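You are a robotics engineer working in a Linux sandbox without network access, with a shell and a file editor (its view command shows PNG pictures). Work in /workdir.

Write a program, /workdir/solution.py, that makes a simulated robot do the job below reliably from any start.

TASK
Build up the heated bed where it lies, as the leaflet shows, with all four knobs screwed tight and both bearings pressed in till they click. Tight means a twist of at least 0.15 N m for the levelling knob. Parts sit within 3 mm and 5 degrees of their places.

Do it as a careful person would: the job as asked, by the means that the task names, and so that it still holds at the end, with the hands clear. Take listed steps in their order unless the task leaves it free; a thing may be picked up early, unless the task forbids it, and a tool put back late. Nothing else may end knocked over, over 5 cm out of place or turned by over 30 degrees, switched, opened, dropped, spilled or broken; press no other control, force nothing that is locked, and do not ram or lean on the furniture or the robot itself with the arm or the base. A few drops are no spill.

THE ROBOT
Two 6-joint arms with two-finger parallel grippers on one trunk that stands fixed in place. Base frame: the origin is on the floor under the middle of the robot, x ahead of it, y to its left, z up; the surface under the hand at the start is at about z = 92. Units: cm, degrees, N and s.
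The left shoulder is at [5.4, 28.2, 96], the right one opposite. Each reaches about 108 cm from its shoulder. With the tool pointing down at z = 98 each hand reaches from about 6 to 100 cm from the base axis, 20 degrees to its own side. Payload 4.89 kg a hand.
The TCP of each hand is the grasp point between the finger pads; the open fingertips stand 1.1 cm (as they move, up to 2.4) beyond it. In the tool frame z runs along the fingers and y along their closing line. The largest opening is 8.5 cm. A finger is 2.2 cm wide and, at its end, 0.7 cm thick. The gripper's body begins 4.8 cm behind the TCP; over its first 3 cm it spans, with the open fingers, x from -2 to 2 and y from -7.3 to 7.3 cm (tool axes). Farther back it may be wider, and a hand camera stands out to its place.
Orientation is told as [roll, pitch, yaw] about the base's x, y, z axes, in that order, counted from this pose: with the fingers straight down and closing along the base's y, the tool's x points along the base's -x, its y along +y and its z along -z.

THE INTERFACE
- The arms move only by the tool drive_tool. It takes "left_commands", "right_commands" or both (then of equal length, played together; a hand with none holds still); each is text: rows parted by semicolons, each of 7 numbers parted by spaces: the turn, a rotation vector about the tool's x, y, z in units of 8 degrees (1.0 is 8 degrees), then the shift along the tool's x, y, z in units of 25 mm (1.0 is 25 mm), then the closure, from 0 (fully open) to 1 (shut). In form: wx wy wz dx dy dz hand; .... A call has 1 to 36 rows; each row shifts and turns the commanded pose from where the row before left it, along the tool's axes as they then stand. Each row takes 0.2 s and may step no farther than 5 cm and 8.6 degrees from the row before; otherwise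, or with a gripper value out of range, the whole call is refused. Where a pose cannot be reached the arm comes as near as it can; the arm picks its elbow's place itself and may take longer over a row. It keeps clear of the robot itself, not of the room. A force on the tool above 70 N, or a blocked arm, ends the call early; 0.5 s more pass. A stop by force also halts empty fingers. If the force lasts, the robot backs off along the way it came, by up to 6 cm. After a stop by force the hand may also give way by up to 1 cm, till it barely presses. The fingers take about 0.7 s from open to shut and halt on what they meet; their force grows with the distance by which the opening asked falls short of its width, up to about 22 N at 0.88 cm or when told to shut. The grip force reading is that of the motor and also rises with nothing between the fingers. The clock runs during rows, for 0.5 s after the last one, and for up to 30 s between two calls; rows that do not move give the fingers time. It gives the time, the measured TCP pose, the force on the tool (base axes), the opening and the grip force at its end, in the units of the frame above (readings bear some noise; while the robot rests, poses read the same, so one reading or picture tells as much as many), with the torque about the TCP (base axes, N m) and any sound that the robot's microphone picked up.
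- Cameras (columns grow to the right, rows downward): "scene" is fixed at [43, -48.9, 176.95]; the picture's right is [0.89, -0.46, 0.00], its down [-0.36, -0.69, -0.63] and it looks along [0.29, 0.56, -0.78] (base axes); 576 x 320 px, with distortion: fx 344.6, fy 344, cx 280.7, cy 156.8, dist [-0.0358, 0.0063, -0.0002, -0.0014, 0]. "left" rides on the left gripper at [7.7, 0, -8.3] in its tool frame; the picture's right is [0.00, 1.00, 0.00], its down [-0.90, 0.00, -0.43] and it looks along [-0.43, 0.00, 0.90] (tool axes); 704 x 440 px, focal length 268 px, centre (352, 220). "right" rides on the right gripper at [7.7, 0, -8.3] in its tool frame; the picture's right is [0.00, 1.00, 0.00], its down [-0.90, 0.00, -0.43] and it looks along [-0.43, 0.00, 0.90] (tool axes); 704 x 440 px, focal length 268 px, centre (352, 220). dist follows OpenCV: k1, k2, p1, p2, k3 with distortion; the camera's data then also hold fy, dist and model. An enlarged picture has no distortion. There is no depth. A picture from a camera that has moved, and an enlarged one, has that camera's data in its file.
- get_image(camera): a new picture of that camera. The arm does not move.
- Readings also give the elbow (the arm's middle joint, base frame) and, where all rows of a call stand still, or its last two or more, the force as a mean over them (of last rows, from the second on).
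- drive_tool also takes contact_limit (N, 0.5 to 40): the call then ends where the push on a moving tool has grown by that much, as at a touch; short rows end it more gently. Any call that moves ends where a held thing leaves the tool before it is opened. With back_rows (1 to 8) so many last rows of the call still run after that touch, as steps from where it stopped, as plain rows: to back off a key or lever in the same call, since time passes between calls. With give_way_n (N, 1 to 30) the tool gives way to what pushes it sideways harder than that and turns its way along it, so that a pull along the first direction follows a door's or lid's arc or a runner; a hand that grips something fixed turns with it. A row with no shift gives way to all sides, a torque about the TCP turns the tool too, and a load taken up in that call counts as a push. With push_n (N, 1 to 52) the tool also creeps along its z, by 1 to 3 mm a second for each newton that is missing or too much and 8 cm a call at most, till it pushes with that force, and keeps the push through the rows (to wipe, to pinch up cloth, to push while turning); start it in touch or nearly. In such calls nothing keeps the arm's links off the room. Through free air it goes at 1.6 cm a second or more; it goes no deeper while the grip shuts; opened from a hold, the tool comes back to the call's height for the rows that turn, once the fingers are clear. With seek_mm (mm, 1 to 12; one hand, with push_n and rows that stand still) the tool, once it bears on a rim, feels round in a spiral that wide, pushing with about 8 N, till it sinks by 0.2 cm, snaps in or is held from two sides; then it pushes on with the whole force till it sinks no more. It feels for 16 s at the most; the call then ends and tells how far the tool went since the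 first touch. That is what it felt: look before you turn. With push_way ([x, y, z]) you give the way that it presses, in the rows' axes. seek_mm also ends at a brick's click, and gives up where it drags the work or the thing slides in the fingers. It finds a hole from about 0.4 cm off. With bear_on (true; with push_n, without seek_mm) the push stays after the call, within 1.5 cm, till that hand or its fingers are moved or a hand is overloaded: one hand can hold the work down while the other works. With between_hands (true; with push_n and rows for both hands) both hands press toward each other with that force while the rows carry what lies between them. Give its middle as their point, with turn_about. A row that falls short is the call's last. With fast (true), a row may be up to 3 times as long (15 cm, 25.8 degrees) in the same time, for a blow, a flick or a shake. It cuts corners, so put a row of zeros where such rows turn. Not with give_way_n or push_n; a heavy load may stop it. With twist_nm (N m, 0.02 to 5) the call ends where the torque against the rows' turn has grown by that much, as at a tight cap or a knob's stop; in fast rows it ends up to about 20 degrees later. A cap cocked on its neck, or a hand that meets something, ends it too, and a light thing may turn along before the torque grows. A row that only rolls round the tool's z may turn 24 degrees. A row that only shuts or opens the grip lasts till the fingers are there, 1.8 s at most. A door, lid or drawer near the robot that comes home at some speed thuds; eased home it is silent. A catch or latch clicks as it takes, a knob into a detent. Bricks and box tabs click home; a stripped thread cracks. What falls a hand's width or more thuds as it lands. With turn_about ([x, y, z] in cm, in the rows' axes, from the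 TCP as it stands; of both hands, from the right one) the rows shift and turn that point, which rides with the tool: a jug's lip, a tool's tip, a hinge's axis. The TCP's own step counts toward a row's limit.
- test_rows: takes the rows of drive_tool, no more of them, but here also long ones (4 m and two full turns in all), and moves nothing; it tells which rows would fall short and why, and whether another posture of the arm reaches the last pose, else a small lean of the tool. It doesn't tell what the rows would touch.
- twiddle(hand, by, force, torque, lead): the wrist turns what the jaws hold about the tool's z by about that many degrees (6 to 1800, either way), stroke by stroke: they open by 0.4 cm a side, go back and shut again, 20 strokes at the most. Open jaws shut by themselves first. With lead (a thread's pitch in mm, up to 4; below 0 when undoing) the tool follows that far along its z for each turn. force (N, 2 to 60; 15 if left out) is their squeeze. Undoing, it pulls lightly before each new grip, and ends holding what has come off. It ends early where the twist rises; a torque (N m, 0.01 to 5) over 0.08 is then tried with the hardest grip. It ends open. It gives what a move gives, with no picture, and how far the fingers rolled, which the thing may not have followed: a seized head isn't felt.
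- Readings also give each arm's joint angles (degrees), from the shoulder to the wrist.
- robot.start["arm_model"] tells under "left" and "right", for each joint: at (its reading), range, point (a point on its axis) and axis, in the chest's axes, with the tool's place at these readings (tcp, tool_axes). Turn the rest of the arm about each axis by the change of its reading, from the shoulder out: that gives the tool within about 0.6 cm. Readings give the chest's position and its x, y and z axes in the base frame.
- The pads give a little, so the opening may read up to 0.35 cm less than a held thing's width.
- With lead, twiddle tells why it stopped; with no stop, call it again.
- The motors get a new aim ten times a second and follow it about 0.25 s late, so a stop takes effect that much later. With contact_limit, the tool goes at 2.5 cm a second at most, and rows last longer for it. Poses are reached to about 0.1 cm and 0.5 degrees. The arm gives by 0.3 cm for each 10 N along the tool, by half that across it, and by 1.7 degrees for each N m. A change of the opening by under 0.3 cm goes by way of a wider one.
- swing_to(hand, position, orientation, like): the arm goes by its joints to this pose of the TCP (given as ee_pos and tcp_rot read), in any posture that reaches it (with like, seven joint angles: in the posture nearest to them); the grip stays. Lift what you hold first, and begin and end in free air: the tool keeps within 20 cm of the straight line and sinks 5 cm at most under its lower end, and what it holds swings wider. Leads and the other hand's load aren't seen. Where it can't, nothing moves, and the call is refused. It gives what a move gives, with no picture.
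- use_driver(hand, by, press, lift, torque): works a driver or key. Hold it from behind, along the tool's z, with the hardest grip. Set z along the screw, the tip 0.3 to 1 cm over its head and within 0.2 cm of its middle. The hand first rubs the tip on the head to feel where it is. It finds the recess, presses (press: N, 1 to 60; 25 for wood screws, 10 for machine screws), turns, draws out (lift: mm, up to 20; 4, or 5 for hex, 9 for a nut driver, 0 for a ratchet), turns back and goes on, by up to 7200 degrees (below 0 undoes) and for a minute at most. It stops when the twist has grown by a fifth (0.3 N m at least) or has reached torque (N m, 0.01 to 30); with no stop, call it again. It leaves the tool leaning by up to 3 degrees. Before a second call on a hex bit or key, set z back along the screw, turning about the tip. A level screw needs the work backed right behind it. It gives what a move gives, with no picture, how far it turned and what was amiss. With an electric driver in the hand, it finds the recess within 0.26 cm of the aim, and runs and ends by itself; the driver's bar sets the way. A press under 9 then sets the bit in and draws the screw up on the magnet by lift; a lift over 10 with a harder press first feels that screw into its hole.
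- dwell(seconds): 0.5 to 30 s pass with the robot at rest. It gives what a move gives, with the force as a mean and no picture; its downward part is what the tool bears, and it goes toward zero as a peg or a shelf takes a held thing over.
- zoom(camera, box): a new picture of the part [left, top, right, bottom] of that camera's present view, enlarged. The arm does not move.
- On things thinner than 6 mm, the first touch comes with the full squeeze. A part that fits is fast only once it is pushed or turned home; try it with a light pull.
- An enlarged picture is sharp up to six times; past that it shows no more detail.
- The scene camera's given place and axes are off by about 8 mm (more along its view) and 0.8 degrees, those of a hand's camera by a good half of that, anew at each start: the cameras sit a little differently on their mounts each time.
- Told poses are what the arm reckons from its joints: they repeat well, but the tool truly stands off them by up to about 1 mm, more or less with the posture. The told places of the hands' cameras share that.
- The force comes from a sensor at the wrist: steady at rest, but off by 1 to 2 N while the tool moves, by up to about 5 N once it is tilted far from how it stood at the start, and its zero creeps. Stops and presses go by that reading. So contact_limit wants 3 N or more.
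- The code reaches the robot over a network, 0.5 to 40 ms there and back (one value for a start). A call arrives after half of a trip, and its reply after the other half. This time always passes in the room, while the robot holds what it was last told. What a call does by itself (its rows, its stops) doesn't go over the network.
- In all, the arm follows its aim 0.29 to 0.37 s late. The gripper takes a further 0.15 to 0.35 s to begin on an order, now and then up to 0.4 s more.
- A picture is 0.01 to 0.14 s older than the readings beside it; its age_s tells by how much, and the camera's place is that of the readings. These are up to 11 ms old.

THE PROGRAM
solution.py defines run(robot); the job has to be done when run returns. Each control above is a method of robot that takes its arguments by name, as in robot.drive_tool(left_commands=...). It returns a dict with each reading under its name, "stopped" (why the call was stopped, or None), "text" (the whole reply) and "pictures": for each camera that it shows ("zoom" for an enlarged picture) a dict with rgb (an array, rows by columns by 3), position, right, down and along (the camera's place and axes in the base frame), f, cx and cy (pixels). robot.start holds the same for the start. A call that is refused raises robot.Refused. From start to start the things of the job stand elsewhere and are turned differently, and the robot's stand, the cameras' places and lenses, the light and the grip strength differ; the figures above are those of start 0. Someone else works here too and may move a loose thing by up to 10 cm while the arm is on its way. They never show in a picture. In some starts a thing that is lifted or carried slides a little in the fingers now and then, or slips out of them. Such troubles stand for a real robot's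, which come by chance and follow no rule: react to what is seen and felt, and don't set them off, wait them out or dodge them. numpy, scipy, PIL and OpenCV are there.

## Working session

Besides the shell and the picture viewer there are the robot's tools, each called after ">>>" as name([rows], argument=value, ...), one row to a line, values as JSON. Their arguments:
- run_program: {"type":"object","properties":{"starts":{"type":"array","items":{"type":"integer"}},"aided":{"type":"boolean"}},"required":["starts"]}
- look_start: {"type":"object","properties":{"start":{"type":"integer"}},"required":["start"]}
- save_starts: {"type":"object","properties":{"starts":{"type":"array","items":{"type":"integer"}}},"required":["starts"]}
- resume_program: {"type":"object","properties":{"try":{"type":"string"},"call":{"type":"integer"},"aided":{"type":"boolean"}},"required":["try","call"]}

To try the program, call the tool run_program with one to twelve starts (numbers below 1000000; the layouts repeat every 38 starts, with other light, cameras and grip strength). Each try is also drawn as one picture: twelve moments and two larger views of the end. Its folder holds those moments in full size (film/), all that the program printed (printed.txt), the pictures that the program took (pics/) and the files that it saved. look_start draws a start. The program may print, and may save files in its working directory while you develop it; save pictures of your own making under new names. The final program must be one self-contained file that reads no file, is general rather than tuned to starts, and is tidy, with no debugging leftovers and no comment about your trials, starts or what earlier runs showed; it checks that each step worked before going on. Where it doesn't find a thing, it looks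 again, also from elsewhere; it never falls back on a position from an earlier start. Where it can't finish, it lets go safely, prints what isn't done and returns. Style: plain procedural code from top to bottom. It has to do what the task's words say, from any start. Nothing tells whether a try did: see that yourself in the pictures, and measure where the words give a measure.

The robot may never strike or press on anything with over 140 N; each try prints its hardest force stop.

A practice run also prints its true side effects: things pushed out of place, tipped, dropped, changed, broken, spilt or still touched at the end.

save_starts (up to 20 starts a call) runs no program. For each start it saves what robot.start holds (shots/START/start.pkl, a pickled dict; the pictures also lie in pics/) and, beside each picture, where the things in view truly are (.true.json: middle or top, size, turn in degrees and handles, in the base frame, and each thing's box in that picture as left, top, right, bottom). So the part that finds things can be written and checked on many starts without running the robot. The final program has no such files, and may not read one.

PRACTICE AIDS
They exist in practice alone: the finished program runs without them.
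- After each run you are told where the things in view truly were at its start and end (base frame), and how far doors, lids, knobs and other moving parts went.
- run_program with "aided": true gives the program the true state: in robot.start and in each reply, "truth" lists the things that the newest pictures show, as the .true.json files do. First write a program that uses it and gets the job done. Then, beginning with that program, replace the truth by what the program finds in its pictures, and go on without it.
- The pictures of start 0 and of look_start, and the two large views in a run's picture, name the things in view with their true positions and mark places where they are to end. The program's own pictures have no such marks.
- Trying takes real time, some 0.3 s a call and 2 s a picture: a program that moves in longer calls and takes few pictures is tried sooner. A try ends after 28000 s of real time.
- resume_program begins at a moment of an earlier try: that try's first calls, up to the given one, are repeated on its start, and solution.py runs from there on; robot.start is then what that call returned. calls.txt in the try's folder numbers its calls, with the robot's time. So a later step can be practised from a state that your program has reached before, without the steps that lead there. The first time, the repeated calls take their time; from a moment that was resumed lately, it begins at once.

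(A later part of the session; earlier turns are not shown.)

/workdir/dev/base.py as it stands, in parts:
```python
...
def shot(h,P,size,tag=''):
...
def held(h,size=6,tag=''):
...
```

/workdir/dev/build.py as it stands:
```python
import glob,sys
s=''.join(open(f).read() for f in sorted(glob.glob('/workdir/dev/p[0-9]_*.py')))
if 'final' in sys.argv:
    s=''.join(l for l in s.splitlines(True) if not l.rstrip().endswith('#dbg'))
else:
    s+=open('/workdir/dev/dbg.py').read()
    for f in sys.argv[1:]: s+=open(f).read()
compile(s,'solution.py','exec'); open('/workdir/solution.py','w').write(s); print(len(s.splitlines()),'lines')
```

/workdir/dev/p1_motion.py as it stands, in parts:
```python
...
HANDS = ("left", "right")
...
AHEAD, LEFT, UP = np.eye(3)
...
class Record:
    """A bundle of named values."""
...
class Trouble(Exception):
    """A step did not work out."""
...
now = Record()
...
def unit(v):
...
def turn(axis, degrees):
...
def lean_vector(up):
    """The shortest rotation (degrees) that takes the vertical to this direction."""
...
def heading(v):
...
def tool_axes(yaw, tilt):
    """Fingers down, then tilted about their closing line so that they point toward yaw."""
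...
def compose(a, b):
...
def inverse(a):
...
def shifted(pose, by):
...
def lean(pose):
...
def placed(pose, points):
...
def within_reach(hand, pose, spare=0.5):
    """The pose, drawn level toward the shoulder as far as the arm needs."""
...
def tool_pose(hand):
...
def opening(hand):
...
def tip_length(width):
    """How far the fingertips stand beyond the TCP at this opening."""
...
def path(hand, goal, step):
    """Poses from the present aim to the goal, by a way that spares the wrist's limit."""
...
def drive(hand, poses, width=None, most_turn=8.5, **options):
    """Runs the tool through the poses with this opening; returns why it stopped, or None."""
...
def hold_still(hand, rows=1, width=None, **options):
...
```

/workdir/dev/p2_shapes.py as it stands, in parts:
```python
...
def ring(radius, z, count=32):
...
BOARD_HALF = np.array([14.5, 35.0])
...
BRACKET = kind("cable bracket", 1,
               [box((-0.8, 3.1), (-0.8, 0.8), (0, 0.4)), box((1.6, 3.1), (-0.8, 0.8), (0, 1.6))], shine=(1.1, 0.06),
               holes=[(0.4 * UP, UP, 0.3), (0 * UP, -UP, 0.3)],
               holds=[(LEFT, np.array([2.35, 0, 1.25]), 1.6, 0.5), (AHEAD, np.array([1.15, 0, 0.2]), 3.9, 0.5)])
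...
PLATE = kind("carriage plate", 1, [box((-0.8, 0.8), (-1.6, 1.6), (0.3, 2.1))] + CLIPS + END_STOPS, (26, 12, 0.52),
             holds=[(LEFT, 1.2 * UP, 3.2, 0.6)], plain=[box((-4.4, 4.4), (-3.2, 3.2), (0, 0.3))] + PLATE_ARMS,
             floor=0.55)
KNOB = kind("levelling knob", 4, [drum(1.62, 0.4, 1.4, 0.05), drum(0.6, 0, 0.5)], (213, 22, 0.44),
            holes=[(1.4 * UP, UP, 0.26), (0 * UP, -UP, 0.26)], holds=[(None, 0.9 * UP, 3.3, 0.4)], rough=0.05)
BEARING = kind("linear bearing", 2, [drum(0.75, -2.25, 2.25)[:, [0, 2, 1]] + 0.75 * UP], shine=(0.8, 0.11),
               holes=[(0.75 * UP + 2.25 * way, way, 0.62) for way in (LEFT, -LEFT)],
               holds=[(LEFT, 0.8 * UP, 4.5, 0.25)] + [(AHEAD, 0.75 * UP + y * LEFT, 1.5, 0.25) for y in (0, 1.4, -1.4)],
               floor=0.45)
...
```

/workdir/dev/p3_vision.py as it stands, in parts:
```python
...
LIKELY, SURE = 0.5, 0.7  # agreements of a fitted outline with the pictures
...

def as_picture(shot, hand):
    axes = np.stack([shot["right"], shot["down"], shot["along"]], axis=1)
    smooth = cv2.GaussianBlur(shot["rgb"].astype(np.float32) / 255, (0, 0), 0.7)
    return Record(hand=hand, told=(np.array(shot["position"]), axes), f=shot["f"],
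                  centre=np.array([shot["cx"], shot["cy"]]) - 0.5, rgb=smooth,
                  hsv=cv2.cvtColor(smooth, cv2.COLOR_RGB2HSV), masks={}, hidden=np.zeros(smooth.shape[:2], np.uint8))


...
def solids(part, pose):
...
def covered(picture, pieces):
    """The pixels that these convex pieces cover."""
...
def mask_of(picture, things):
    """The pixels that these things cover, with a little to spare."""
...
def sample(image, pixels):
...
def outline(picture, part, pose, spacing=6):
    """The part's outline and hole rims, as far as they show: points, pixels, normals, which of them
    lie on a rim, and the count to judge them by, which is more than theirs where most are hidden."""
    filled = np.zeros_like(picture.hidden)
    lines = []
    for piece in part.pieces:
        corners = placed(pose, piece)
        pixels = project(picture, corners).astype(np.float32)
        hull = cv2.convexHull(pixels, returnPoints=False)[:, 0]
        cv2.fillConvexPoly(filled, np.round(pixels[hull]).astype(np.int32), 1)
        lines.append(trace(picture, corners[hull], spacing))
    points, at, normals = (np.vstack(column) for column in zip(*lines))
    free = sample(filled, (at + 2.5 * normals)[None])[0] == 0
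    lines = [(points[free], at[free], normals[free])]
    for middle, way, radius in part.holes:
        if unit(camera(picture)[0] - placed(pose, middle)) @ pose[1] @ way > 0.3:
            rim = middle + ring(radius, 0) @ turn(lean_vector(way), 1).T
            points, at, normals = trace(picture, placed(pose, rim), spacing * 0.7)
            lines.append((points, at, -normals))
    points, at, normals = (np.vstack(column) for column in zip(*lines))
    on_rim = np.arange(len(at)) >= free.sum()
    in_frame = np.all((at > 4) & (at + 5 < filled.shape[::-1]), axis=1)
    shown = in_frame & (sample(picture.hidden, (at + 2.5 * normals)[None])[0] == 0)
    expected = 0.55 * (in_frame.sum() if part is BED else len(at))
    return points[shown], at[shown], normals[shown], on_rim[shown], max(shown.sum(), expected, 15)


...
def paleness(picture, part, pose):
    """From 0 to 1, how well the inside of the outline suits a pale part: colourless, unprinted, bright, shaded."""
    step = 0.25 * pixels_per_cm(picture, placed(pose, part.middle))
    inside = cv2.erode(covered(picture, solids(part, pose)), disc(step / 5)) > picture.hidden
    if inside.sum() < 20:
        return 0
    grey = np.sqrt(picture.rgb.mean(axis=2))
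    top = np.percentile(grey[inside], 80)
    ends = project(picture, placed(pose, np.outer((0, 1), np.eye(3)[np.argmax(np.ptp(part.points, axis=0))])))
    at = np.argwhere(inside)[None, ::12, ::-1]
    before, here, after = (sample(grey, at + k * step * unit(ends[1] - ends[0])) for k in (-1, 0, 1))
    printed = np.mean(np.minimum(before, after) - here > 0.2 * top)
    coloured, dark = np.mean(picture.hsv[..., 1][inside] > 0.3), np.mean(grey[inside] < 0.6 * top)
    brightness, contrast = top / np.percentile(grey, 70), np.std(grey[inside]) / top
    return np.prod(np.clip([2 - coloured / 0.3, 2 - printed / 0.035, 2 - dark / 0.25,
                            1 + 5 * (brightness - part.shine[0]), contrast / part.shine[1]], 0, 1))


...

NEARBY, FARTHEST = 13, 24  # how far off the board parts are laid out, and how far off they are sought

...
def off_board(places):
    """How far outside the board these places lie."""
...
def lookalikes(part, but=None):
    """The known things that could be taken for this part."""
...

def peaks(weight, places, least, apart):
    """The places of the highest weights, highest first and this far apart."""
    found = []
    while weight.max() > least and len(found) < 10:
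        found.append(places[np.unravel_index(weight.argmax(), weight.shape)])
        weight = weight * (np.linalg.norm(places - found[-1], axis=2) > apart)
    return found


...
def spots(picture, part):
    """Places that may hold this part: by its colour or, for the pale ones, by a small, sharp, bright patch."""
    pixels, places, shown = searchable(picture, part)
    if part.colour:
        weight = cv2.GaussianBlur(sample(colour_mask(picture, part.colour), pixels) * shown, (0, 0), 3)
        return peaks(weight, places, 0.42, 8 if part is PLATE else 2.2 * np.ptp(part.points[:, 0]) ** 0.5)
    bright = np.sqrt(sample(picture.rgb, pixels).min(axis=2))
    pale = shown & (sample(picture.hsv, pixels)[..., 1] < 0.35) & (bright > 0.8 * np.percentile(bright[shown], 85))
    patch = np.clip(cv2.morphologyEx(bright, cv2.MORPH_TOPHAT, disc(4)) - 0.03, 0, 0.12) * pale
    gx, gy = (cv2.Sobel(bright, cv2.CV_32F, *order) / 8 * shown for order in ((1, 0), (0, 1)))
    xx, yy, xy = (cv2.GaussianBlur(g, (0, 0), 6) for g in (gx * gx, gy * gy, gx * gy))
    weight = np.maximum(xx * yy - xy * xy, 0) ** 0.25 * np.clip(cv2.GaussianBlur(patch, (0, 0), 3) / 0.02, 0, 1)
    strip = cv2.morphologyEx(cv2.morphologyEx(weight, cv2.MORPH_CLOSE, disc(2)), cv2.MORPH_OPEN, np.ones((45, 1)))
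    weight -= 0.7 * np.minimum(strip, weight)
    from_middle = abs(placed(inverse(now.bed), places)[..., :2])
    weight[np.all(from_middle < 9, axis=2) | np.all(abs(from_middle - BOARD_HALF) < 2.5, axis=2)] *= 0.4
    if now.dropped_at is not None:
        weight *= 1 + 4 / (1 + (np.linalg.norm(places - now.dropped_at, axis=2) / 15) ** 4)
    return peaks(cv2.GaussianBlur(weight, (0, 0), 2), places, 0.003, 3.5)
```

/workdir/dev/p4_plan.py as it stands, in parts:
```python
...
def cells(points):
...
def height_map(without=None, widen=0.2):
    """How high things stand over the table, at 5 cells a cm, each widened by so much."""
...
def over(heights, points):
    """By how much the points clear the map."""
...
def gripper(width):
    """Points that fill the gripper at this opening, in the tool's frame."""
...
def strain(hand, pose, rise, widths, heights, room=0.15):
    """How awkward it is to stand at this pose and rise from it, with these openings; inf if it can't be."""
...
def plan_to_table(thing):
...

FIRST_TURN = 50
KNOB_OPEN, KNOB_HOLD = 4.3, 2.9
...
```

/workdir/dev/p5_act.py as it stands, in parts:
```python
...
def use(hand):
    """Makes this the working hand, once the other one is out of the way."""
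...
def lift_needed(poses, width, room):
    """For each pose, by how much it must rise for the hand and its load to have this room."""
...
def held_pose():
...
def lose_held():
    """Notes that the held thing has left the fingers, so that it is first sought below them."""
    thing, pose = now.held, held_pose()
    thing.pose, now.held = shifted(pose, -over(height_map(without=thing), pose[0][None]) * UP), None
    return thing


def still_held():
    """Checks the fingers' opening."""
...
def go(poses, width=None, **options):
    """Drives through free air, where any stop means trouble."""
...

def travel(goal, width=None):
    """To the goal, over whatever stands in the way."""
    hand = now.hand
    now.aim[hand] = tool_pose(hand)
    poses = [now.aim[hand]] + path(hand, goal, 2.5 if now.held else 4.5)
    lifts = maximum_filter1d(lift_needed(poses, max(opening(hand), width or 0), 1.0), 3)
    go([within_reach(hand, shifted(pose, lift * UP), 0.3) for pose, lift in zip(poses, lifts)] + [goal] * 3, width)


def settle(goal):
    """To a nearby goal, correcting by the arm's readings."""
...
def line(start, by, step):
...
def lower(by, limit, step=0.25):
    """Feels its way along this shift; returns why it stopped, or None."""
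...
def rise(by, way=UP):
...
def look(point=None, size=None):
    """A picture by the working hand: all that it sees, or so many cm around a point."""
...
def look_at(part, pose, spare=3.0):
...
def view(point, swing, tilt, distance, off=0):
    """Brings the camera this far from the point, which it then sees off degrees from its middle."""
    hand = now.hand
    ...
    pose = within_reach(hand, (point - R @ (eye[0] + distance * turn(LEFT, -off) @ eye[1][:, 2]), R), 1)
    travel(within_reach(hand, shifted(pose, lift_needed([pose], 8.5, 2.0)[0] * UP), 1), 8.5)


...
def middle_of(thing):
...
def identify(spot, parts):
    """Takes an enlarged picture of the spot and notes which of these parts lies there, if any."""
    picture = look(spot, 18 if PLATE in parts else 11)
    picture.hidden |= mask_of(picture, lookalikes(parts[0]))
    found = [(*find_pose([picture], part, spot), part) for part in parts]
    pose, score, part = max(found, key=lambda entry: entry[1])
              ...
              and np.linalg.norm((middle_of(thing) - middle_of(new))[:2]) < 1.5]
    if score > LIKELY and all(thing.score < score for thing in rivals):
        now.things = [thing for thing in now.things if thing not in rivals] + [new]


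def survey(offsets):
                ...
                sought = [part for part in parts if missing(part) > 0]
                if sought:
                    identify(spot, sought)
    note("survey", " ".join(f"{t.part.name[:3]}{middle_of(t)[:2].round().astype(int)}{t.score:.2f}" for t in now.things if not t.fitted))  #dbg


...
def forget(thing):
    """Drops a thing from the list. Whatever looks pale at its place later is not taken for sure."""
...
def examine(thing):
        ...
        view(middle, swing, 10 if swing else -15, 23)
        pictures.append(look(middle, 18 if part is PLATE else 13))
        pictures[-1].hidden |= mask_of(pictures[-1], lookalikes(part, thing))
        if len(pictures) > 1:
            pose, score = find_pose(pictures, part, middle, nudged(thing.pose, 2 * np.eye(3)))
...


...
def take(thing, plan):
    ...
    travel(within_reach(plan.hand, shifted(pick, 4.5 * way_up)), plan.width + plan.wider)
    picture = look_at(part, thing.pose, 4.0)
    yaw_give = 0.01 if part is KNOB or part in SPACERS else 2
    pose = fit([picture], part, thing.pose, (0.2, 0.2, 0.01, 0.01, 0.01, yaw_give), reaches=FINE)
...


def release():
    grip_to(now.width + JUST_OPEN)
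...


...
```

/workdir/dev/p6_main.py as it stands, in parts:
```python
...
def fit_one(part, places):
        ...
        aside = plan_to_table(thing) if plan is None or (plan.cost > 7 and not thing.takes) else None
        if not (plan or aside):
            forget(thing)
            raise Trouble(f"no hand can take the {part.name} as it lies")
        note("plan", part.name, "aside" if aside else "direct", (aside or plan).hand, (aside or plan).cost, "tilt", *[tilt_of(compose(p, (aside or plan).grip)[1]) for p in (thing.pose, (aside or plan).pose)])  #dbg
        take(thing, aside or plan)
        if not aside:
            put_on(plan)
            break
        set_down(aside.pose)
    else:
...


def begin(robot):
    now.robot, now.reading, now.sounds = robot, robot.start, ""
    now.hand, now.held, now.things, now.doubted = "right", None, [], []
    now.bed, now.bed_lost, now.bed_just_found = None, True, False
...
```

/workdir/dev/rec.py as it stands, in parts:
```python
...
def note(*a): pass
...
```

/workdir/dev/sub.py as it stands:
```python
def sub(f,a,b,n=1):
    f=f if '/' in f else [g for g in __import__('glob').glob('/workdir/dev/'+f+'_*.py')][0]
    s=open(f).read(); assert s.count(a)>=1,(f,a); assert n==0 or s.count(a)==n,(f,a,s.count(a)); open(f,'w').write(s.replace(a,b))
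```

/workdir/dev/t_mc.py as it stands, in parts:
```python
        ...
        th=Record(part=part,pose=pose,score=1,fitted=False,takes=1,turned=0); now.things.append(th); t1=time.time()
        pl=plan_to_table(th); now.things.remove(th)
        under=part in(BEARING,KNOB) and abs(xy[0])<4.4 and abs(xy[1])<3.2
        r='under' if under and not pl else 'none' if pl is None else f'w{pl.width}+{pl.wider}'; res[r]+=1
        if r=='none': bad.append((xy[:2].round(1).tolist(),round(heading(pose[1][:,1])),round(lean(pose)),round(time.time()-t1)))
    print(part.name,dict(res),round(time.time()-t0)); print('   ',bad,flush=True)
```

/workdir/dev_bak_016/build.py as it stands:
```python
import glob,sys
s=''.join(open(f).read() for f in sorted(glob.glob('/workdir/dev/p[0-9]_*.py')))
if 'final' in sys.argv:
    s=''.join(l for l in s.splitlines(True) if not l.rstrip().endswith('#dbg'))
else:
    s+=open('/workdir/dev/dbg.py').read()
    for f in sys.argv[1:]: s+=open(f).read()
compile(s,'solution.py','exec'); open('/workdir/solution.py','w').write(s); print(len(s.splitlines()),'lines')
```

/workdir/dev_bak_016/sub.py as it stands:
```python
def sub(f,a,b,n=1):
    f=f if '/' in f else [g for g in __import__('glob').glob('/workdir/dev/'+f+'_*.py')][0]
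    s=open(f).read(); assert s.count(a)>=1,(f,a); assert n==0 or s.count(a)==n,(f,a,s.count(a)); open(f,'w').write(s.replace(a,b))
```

View /workdir/tmp_a.png

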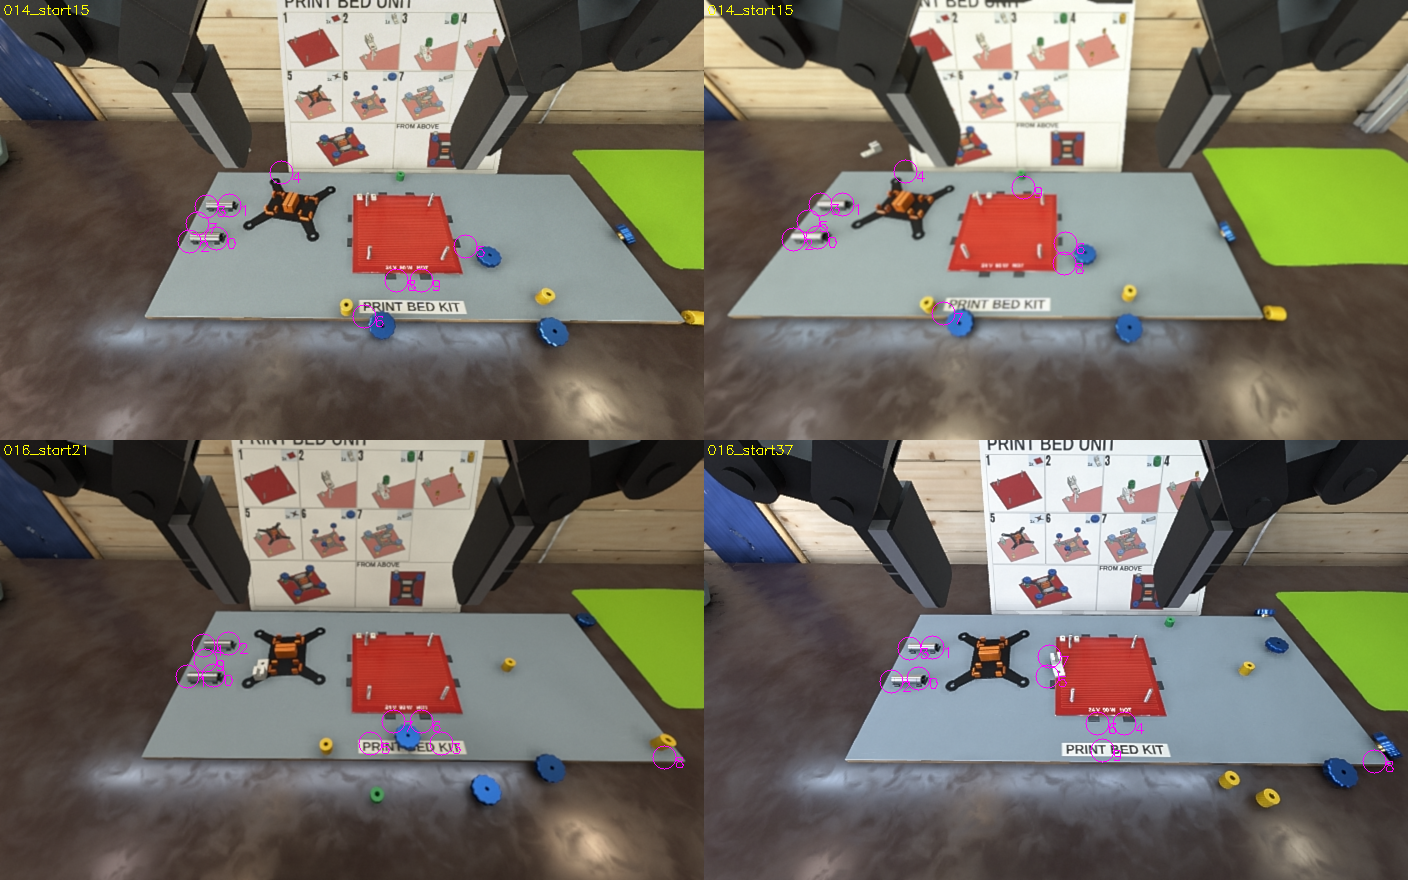

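```bash
cd /workdir && python - <<'E'
exec(open('dev/sub.py').read())
sub('p3','''    from_middle = abs(placed(inverse(now.bed), places)[..., :2])
    weight[np.all(from_middle < 9, axis=2) | np.all(abs(from_middle - BOARD_HALF) < 2.5, axis=2)] *= 0.4
''','''    at_corner = np.all(abs(abs(placed(inverse(now.bed), places)[..., :2]) - BOARD_HALF) < 2.5, axis=2)
    weight[at_corner] *= 0.4
''')
# roof
sub('p3','''def as_picture(shot, hand):
''','''def as_picture(shot, hand):
    """A picture ready for use. hidden marks pixels to leave out; roof tells under what height each sees nothing."""
''')
sub('p3','''    return Record(hand=hand, told=(np.array(shot["position"]), axes), f=shot["f"],
                  centre=np.array([shot["cx"], shot["cy"]]) - 0.5, rgb=smooth,
                  hsv=cv2.cvtColor(smooth, cv2.COLOR_RGB2HSV), masks={}, hidden=np.zeros(smooth.shape[:2], np.uint8))''',
'''    return Record(hand=hand, told=(np.array(shot["position"]), axes), f=shot["f"],
                  centre=np.array([shot["cx"], shot["cy"]]) - 0.5, rgb=smooth,
                  hsv=cv2.cvtColor(smooth, cv2.COLOR_RGB2HSV), masks={},
                  hidden=np.zeros(smooth.shape[:2], np.uint8), roof=np.zeros(smooth.shape[:2], np.float32))''')
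sub('p3','''    shown = in_frame & (sample(picture.hidden, (at + 2.5 * normals)[None])[0] == 0)
''','''    beside = (at + 2.5 * normals)[None]
    shown = in_frame & (sample(picture.hidden, beside)[0] == 0) & (sample(picture.roof, beside)[0] < points[:, 2])
''')
sub('p3','''    if inside.sum() < 20:''','''    inside &= picture.roof < placed(pose, part.middle)[2]
    if inside.sum() < 20:''')
sub('p3','''NEARBY, FARTHEST''','''NEARBY, FARTHEST''')
sub('p3','''def peaks(''','''def allow_for_others(picture, part, but=None):
    """Marks in the picture what could be taken for this part, and where fitted things may hang over it."""
    picture.hidden |= mask_of(picture, lookalikes(part, but))
    for piece in (piece for thing in now.things if thing.fitted for piece in solids(thing.part, thing.pose)):
        picture.roof = np.maximum(picture.roof, covered(picture, [piece]) * np.float32(piece[:, 2].min() - 0.1))
    return picture


def peaks(''')
sub('p5','''    picture = look(spot, 18 if PLATE in parts else 11)
    picture.hidden |= mask_of(picture, lookalikes(parts[0]))
''','''    picture = allow_for_others(look(spot, 18 if PLATE in parts else 11), parts[0])
''')
sub('p5','''    if score > LIKELY and all(''','''    least = LIKELY if off_board(spot) < NEARBY else SURE
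    if new.score > least and all(''')
sub('p5','''                if sought:
''','''                if sought and all(np.linalg.norm(middle_of(known) - spot) > 2.8 * bool(known.part.shine)
                                  for known in lookalikes(parts[0])):
''')
sub('p5','''        pictures.append(look(middle, 18 if part is PLATE else 13))
        pictures[-1].hidden |= mask_of(pictures[-1], lookalikes(part, thing))
''','''        pictures.append(allow_for_others(look(middle, 18 if part is PLATE else 13), part, thing))
''')
sub('p5','''    picture = look_at(part, thing.pose, 4.0)
''','''    picture = allow_for_others(look_at(part, thing.pose, 4.0), part, thing)
''')
sub('p5','''    thing, pose = now.held, held_pose()
    thing.pose, now.held = shifted(pose, -over(height_map(without=thing), pose[0][None]) * UP), None
    return thing''','''    thing, pose = now.held, held_pose()
    fall = max(over(height_map(without=thing), pose[0][None]), pose[0][2] - now.bed[0][2] - 2.1)
    thing.pose, now.held = shifted(pose, -fall * UP), None
    now.dropped_at = thing.pose[0]
    return thing''')
sub('p6','''now.hand, now.held, now.things, now.doubted = "right", None, [], []''','''now.hand, now.held, now.things, now.doubted, now.dropped_at = "right", None, [], [], None''')
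sub('p5','''def travel(goal, width=None):
    """To the goal, over whatever stands in the way."""
    hand = now.hand
    now.aim[hand] = tool_pose(hand)
    poses = [now.aim[hand]] + path(hand, goal, 2.5 if now.held else 4.5)
    lifts = maximum_filter1d(lift_needed(poses, max(opening(hand), width or 0), 1.0), 3)
    go([within_reach(hand, shifted(pose, lift * UP), 0.3) for pose, lift in zip(poses, lifts)] + [goal] * 3, width)
''','''def travel(goal, width=None, **options):
    """To the goal, over whatever stands in the way; but a load goes round the leaflet's corner, not over it."""
    hand = now.hand
    now.aim[hand] = tool_pose(hand)
    straight = [now.aim[hand]] + path(hand, goal, 2.5 if now.held else 4.5)
    bulge = np.sin(np.linspace(0, np.pi, len(straight)))
    routes = []
    for back in (0, 3, 6, 9, 12) if now.held else (0,):
        poses = [shifted(pose, -back * share * AHEAD) for pose, share in zip(straight, bulge)]
        lifts = maximum_filter1d(lift_needed(poses, max(opening(hand), width or 0), 1.0), 3)
        routes.append((lifts.max() + 0.3 * back, [shifted(pose, lift * UP) for pose, lift in zip(poses, lifts)]))
    poses = min(routes, key=lambda route: route[0])[1]
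    go([within_reach(hand, pose, 0.3) for pose in poses] + [goal] * 3, width, **options)
''')
sub('p5','''    travel(within_reach(hand, shifted(pose, lift_needed([pose], 8.5, 2.0)[0] * UP), 1), 8.5)
''','''    gently = {"contact_limit": 12} if off_board(point) > NEARBY else {}
    travel(within_reach(hand, shifted(pose, lift_needed([pose], 8.5, 2.0)[0] * UP), 1), 8.5, **gently)
''')
sub('p4','''FIRST_TURN = 50''','''DRAG = 5.0


def plan_drag(thing):
    """Where shut fingers can bear on top of a thing that is hemmed in, and the way to drag it clear; or None."""
    heights, middle = height_map(without=thing), placed(thing.pose, thing.part.middle)
    points = placed(thing.pose, thing.part.points)
    tops = points[points[:, 2] > points[:, 2].max() - 0.15]
    ways = [turn(UP, yaw) @ AHEAD for yaw in range(0, 360, 30)]
    outward = unit((middle - now.bed[0]) * (1, 1, 0))
    best = Record(cost=np.inf)
    for hand, tilt, yaw, side in itertools.product(HANDS, (0, 15, 30, 45), range(0, 360, 30), ways):
        touch, axes = tops[np.argmax(tops @ side)], tool_axes(yaw, tilt)
        for inset in (0.6, 0):
            at = touch - inset * side - axes[:, 2] * tip_length(0)
            pose = at + (touch[2] - placed((at, axes), gripper(0))[:, 2].min()) * UP, axes
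            if tilt:
                pose = shifted(pose, 1.1 * axes[:, 0] * (1, 1, 0))
            cost = tilt / 10 + 2 * (inset == 0) - 2 * side @ outward
            if cost < best.cost:
                cost += max(strain(hand, shifted(pose, far * side), 3, (0,), heights) for far in (0, 1.5, 3, DRAG))
            if cost < best.cost:
                best = Record(cost=cost, hand=hand, pose=pose, way=side)
    return best if best.cost < np.inf else None


FIRST_TURN = 50''')
E
sed -n '/^def half_gripper/,/^def fingers/p' dev/p4_plan.py | head -5; python - <<'E'
exec(open('/workdir/dev/env.py').read())
for t in (0,30): 
    A=tool_axes(0,t); print(A[:,0],A[:,2], [ (A@np.array([x,0,0])).round(2) for x in (1.1,-1.1)])
print(tip_length(0))
E
```

```text
def half_gripper(width):
    """A finger, its rib, its links, the body, the wrist and the camera: their spans in the tool's frame,
    and a fitting distance between points that fill them."""
    tip, gap = tip_length(width), width / 2
    return [((-1.1, 1.1), (gap, gap + 0.75), (tip - 3.4, tip), 0.45),
[-1.  0.  0.] [ 0.  0. -1.] [array([-1.1,  0. ,  0. ]), array([1.1, 0. , 0. ])]
[-0.866  0.    -0.5  ] [ 0.5    0.    -0.866] [array([-0.95,  0.  , -0.55]), array([0.95, 0.  , 0.55])]
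2.4412937896404543
```

```bash
cd /workdir && python - <<'E'
exec(open('dev/sub.py').read())
s=open('dev/p4_plan.py').read()
a=s.index('DRAG = 5.0'); b=s.index('FIRST_TURN = 50')
s=s[:a]+'''DRAG = 5.0


def plan_drag(thing):
    """Where shut fingers can bear on top of a thing that is hemmed in, and the way to drag it clear; or None."""
    heights, middle = height_map(without=thing), placed(thing.pose, thing.part.middle)
    crowding = cv2.GaussianBlur(np.clip(heights - now.bed[0][2], 0, 3), (0, 0), 15)
    points = placed(thing.pose, thing.part.points)
    tops = points[points[:, 2] > points[:, 2].max() - 0.1]
    best = Record(cost=np.inf)
    for way in ring(1, 0, 17)[:-1]:
        touch = tops[np.argmax(tops @ way)]
        askew = 1 - unit((touch - middle) * (1, 1, 0) + 0.01 * way) @ way
        crowded = crowding[tuple(cells(middle + DRAG * way)[::-1])]
        for hand, tilt, yaw, inset in itertools.product(HANDS, (0, 15, 30, 45), range(0, 360, 30), (0.7, 0.2, -0.3)):
            axes = tool_axes(yaw, tilt)
            pose = touch - inset * way - axes @ (1.1 * (tilt > 0), 0, tip_length(0)), axes
            cost = 6 * crowded + 3 * askew + tilt / 15 - 2 * inset if inset > 0 or not tilt else np.inf
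            if cost < best.cost:
                cost += max(strain(hand, shifted(pose, far * way), 3, (0,), heights) for far in (0, 1.5, 3, DRAG))
            if cost < best.cost:
                best = Record(cost=cost, hand=hand, pose=pose, way=way)
    return best if best.cost < np.inf else None


'''+s[b:]
open('dev/p4_plan.py','w').write(s)
sub('p5','''def release():''','''def drag(thing, plan):
    """Bears lightly on the thing with shut fingers and draws it out into the open."""
    use(plan.hand)
    travel(within_reach(plan.hand, shifted(plan.pose, 4.5 * UP)), 0)
    settle(shifted(plan.pose, 0.8 * UP))
    lower(-1.1 * UP, 3, 0.1)
    go([shifted(now.aim[plan.hand], -0.1 * UP)])
    note("   bears", tool_pose(plan.hand)[0] - plan.pose[0], now.reading[now.hand + "_wrist_force"])  #dbg
    lower(DRAG * plan.way, 10, 0.4)
    thing.pose = shifted(thing.pose, 0.7 * (tool_pose(plan.hand)[0] - plan.pose[0]) * (1, 1, 0))
    thing.takes, now.dropped_at = thing.takes + 1, thing.pose[0]
    note("   dragged", tool_pose(plan.hand)[0] - plan.pose[0], now.reading[now.hand + "_wrist_force"])  #dbg
    rise(4.5)


def release():''')
sub('p6','''        if not (plan or aside):
            forget(thing)
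            raise Trouble(f"no hand can take the {part.name} as it lies")
''','''        if not (plan or aside):
            rescue = plan_drag(thing)
            note("drag", rescue and vars(rescue))  #dbg
            if not rescue:
                forget(thing)
                raise Trouble(f"no hand can take the {part.name} as it lies")
            drag(thing, rescue)
            continue
''')
s=open('dev/t_mc.py').read()
s=s.replace("pl=plan_to_table(th); now.things.remove(th)","pl=plan_to_table(th); dr=None if pl else plan_drag(th); now.things.remove(th)")
s=s.replace("""        if r=='none': bad.append((xy[:2].round(1).tolist(),round(heading(pose[1][:,1])),round(lean(pose)),round(time.time()-t1)))""","""        if not pl: print('   ',r,xy[:2].round(1),round(heading(pose[1][:,1])),round(lean(pose)),round(time.time()-t1),'s',dr and (round(dr.cost,1),round(heading(dr.way)),dr.hand,round(np.linalg.norm(lean_vector(-dr.pose[1][:,2])))))""")
open('dev/t_mc.py','w').write(s)
E
(timeout 550 python dev/t_mc.py 016_start10 40 b c > /tmp/mc1.txt 2>&1 &) ; timeout 550 python dev/t_mc.py 016_start10 40 k; cat /tmp/mc1.txt
```

```text
    none [-3.1  6.9] -166 14 1 s (np.float64(2.3), 21, 'left', 0)
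    none [ 8.7 -6.9] 88 180 4 s (np.float64(1.3), -106, 'right', 30)
    none [ 5.7 -1.7] 90 0 5 s (np.float64(2.0), 0, 'left', 30)
    none [ -5.1 -10.2] 88 14 1 s (np.float64(-1.3), -148, 'right', 0)
    none [-0.6  4. ] 135 180 4 s (np.float64(2.3), 85, 'left', 0)
    under [ 0.1 -3.2] 131 14 2 s (np.float64(2.4), -106, 'left', 15)
    none [6.6 0. ] -30 180 3 s (np.float64(2.2), -42, 'left', 30)
    none [ 9.2 -4.9] -178 14 1 s (np.float64(1.5), -85, 'right', 30)
levelling knob {'w3.3+1.4': 32, 'none': 7, 'under': 1} 72
    []
    under [-3.6 -1.8] 72 0 3 s None
    under [-1.   1.2] 28 0 3 s None
    none [7.6 1. ] 76 0 1 s (np.float64(2.8), -64, 'right', 30)
    under [ 2.3 -1. ] 104 0 3 s None
    under [-0.6  2.1] 52 0 3 s None
    none [-1.9 -4.4] 149 0 3 s (np.float64(1.7), -64, 'right', 15)
    none [-4.9 -1.9] 92 0 3 s None
    none [ 5.7 -1.7] -9 0 1 s (np.float64(2.1), 0, 'left', 30)
    none [ 6.  -1.1] -118 0 1 s (np.float64(2.6), 21, 'left', 30)
    under [ 0.1 -3.2] -139 0 3 s (np.float64(2.8), -85, 'left', 15)
    under [-3.5  1.8] -157 0 2 s (np.float64(2.7), -169, 'left', 0)
linear bearing {'w4.5+1.4': 16, 'under': 6, 'w1.5+1.4': 13, 'none': 5} 33
    []
```

```bash
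cd /workdir && cat > dev/x_drop2.py <<'E'

_put_on = put_on
DROPS = dict(rng=None, at=-1, n=0)
def put_on(plan):
    if DROPS["rng"] is None: DROPS["rng"] = np.random.default_rng(int(now.whole["left"].rgb.sum()))
    rng = DROPS["rng"]; done = sum(t.fitted for t in now.things); part = now.held.part
    if DROPS["at"] != done: DROPS["at"], DROPS["n"] = done, 0
    DROPS["n"] += 1
    if DROPS["n"] == 1 and rng.random() < {PLATE: 0.3, BEARING: 0.9, BRACKET: 0.5, KNOB: 0.4}.get(part, 0.15):
        while True:
            xy = np.array([rng.uniform(-10, 14), rng.uniform(-11, 11), 0])
            if abs(xy[0]) > 4.5 or abs(xy[1]) > 3.5: break
        if part is PLATE: xy[0] = min(xy[0], 3)
        at = placed(now.bed, xy) + (4.2 if done > 4 or part is PLATE else 3.6) * UP
        goal = within_reach(now.hand, compose((at, plan.pose[1]), now.grip), 1)
        travel(shifted(goal, lift_needed([goal], now.width + 2.5, 0.3)[0] * UP))
        drive(now.hand, line(now.aim[now.hand], np.r_[rng.normal(size=2), 0.3], 0.5), now.width + 2.5); hold_still(now.hand, 1, 0)
        note("INJECTED drop", part.name, "bed xy", compose(inverse(now.bed), held_pose())[0]); print("drop", part.name[:8], compose(inverse(now.bed), held_pose())[0].round())
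        still_held()
    _put_on(plan)
def screw_down(knob):
    knob.pose = shifted(knob.pose, 0.45 * UP)
_note = note
def note(*a):
    _note(*a)
    if a[0] == "drag": print("drag", bool(a[1]))
E
python dev/build.py dev/x_drop2.py
```

```text
1720 lines
```

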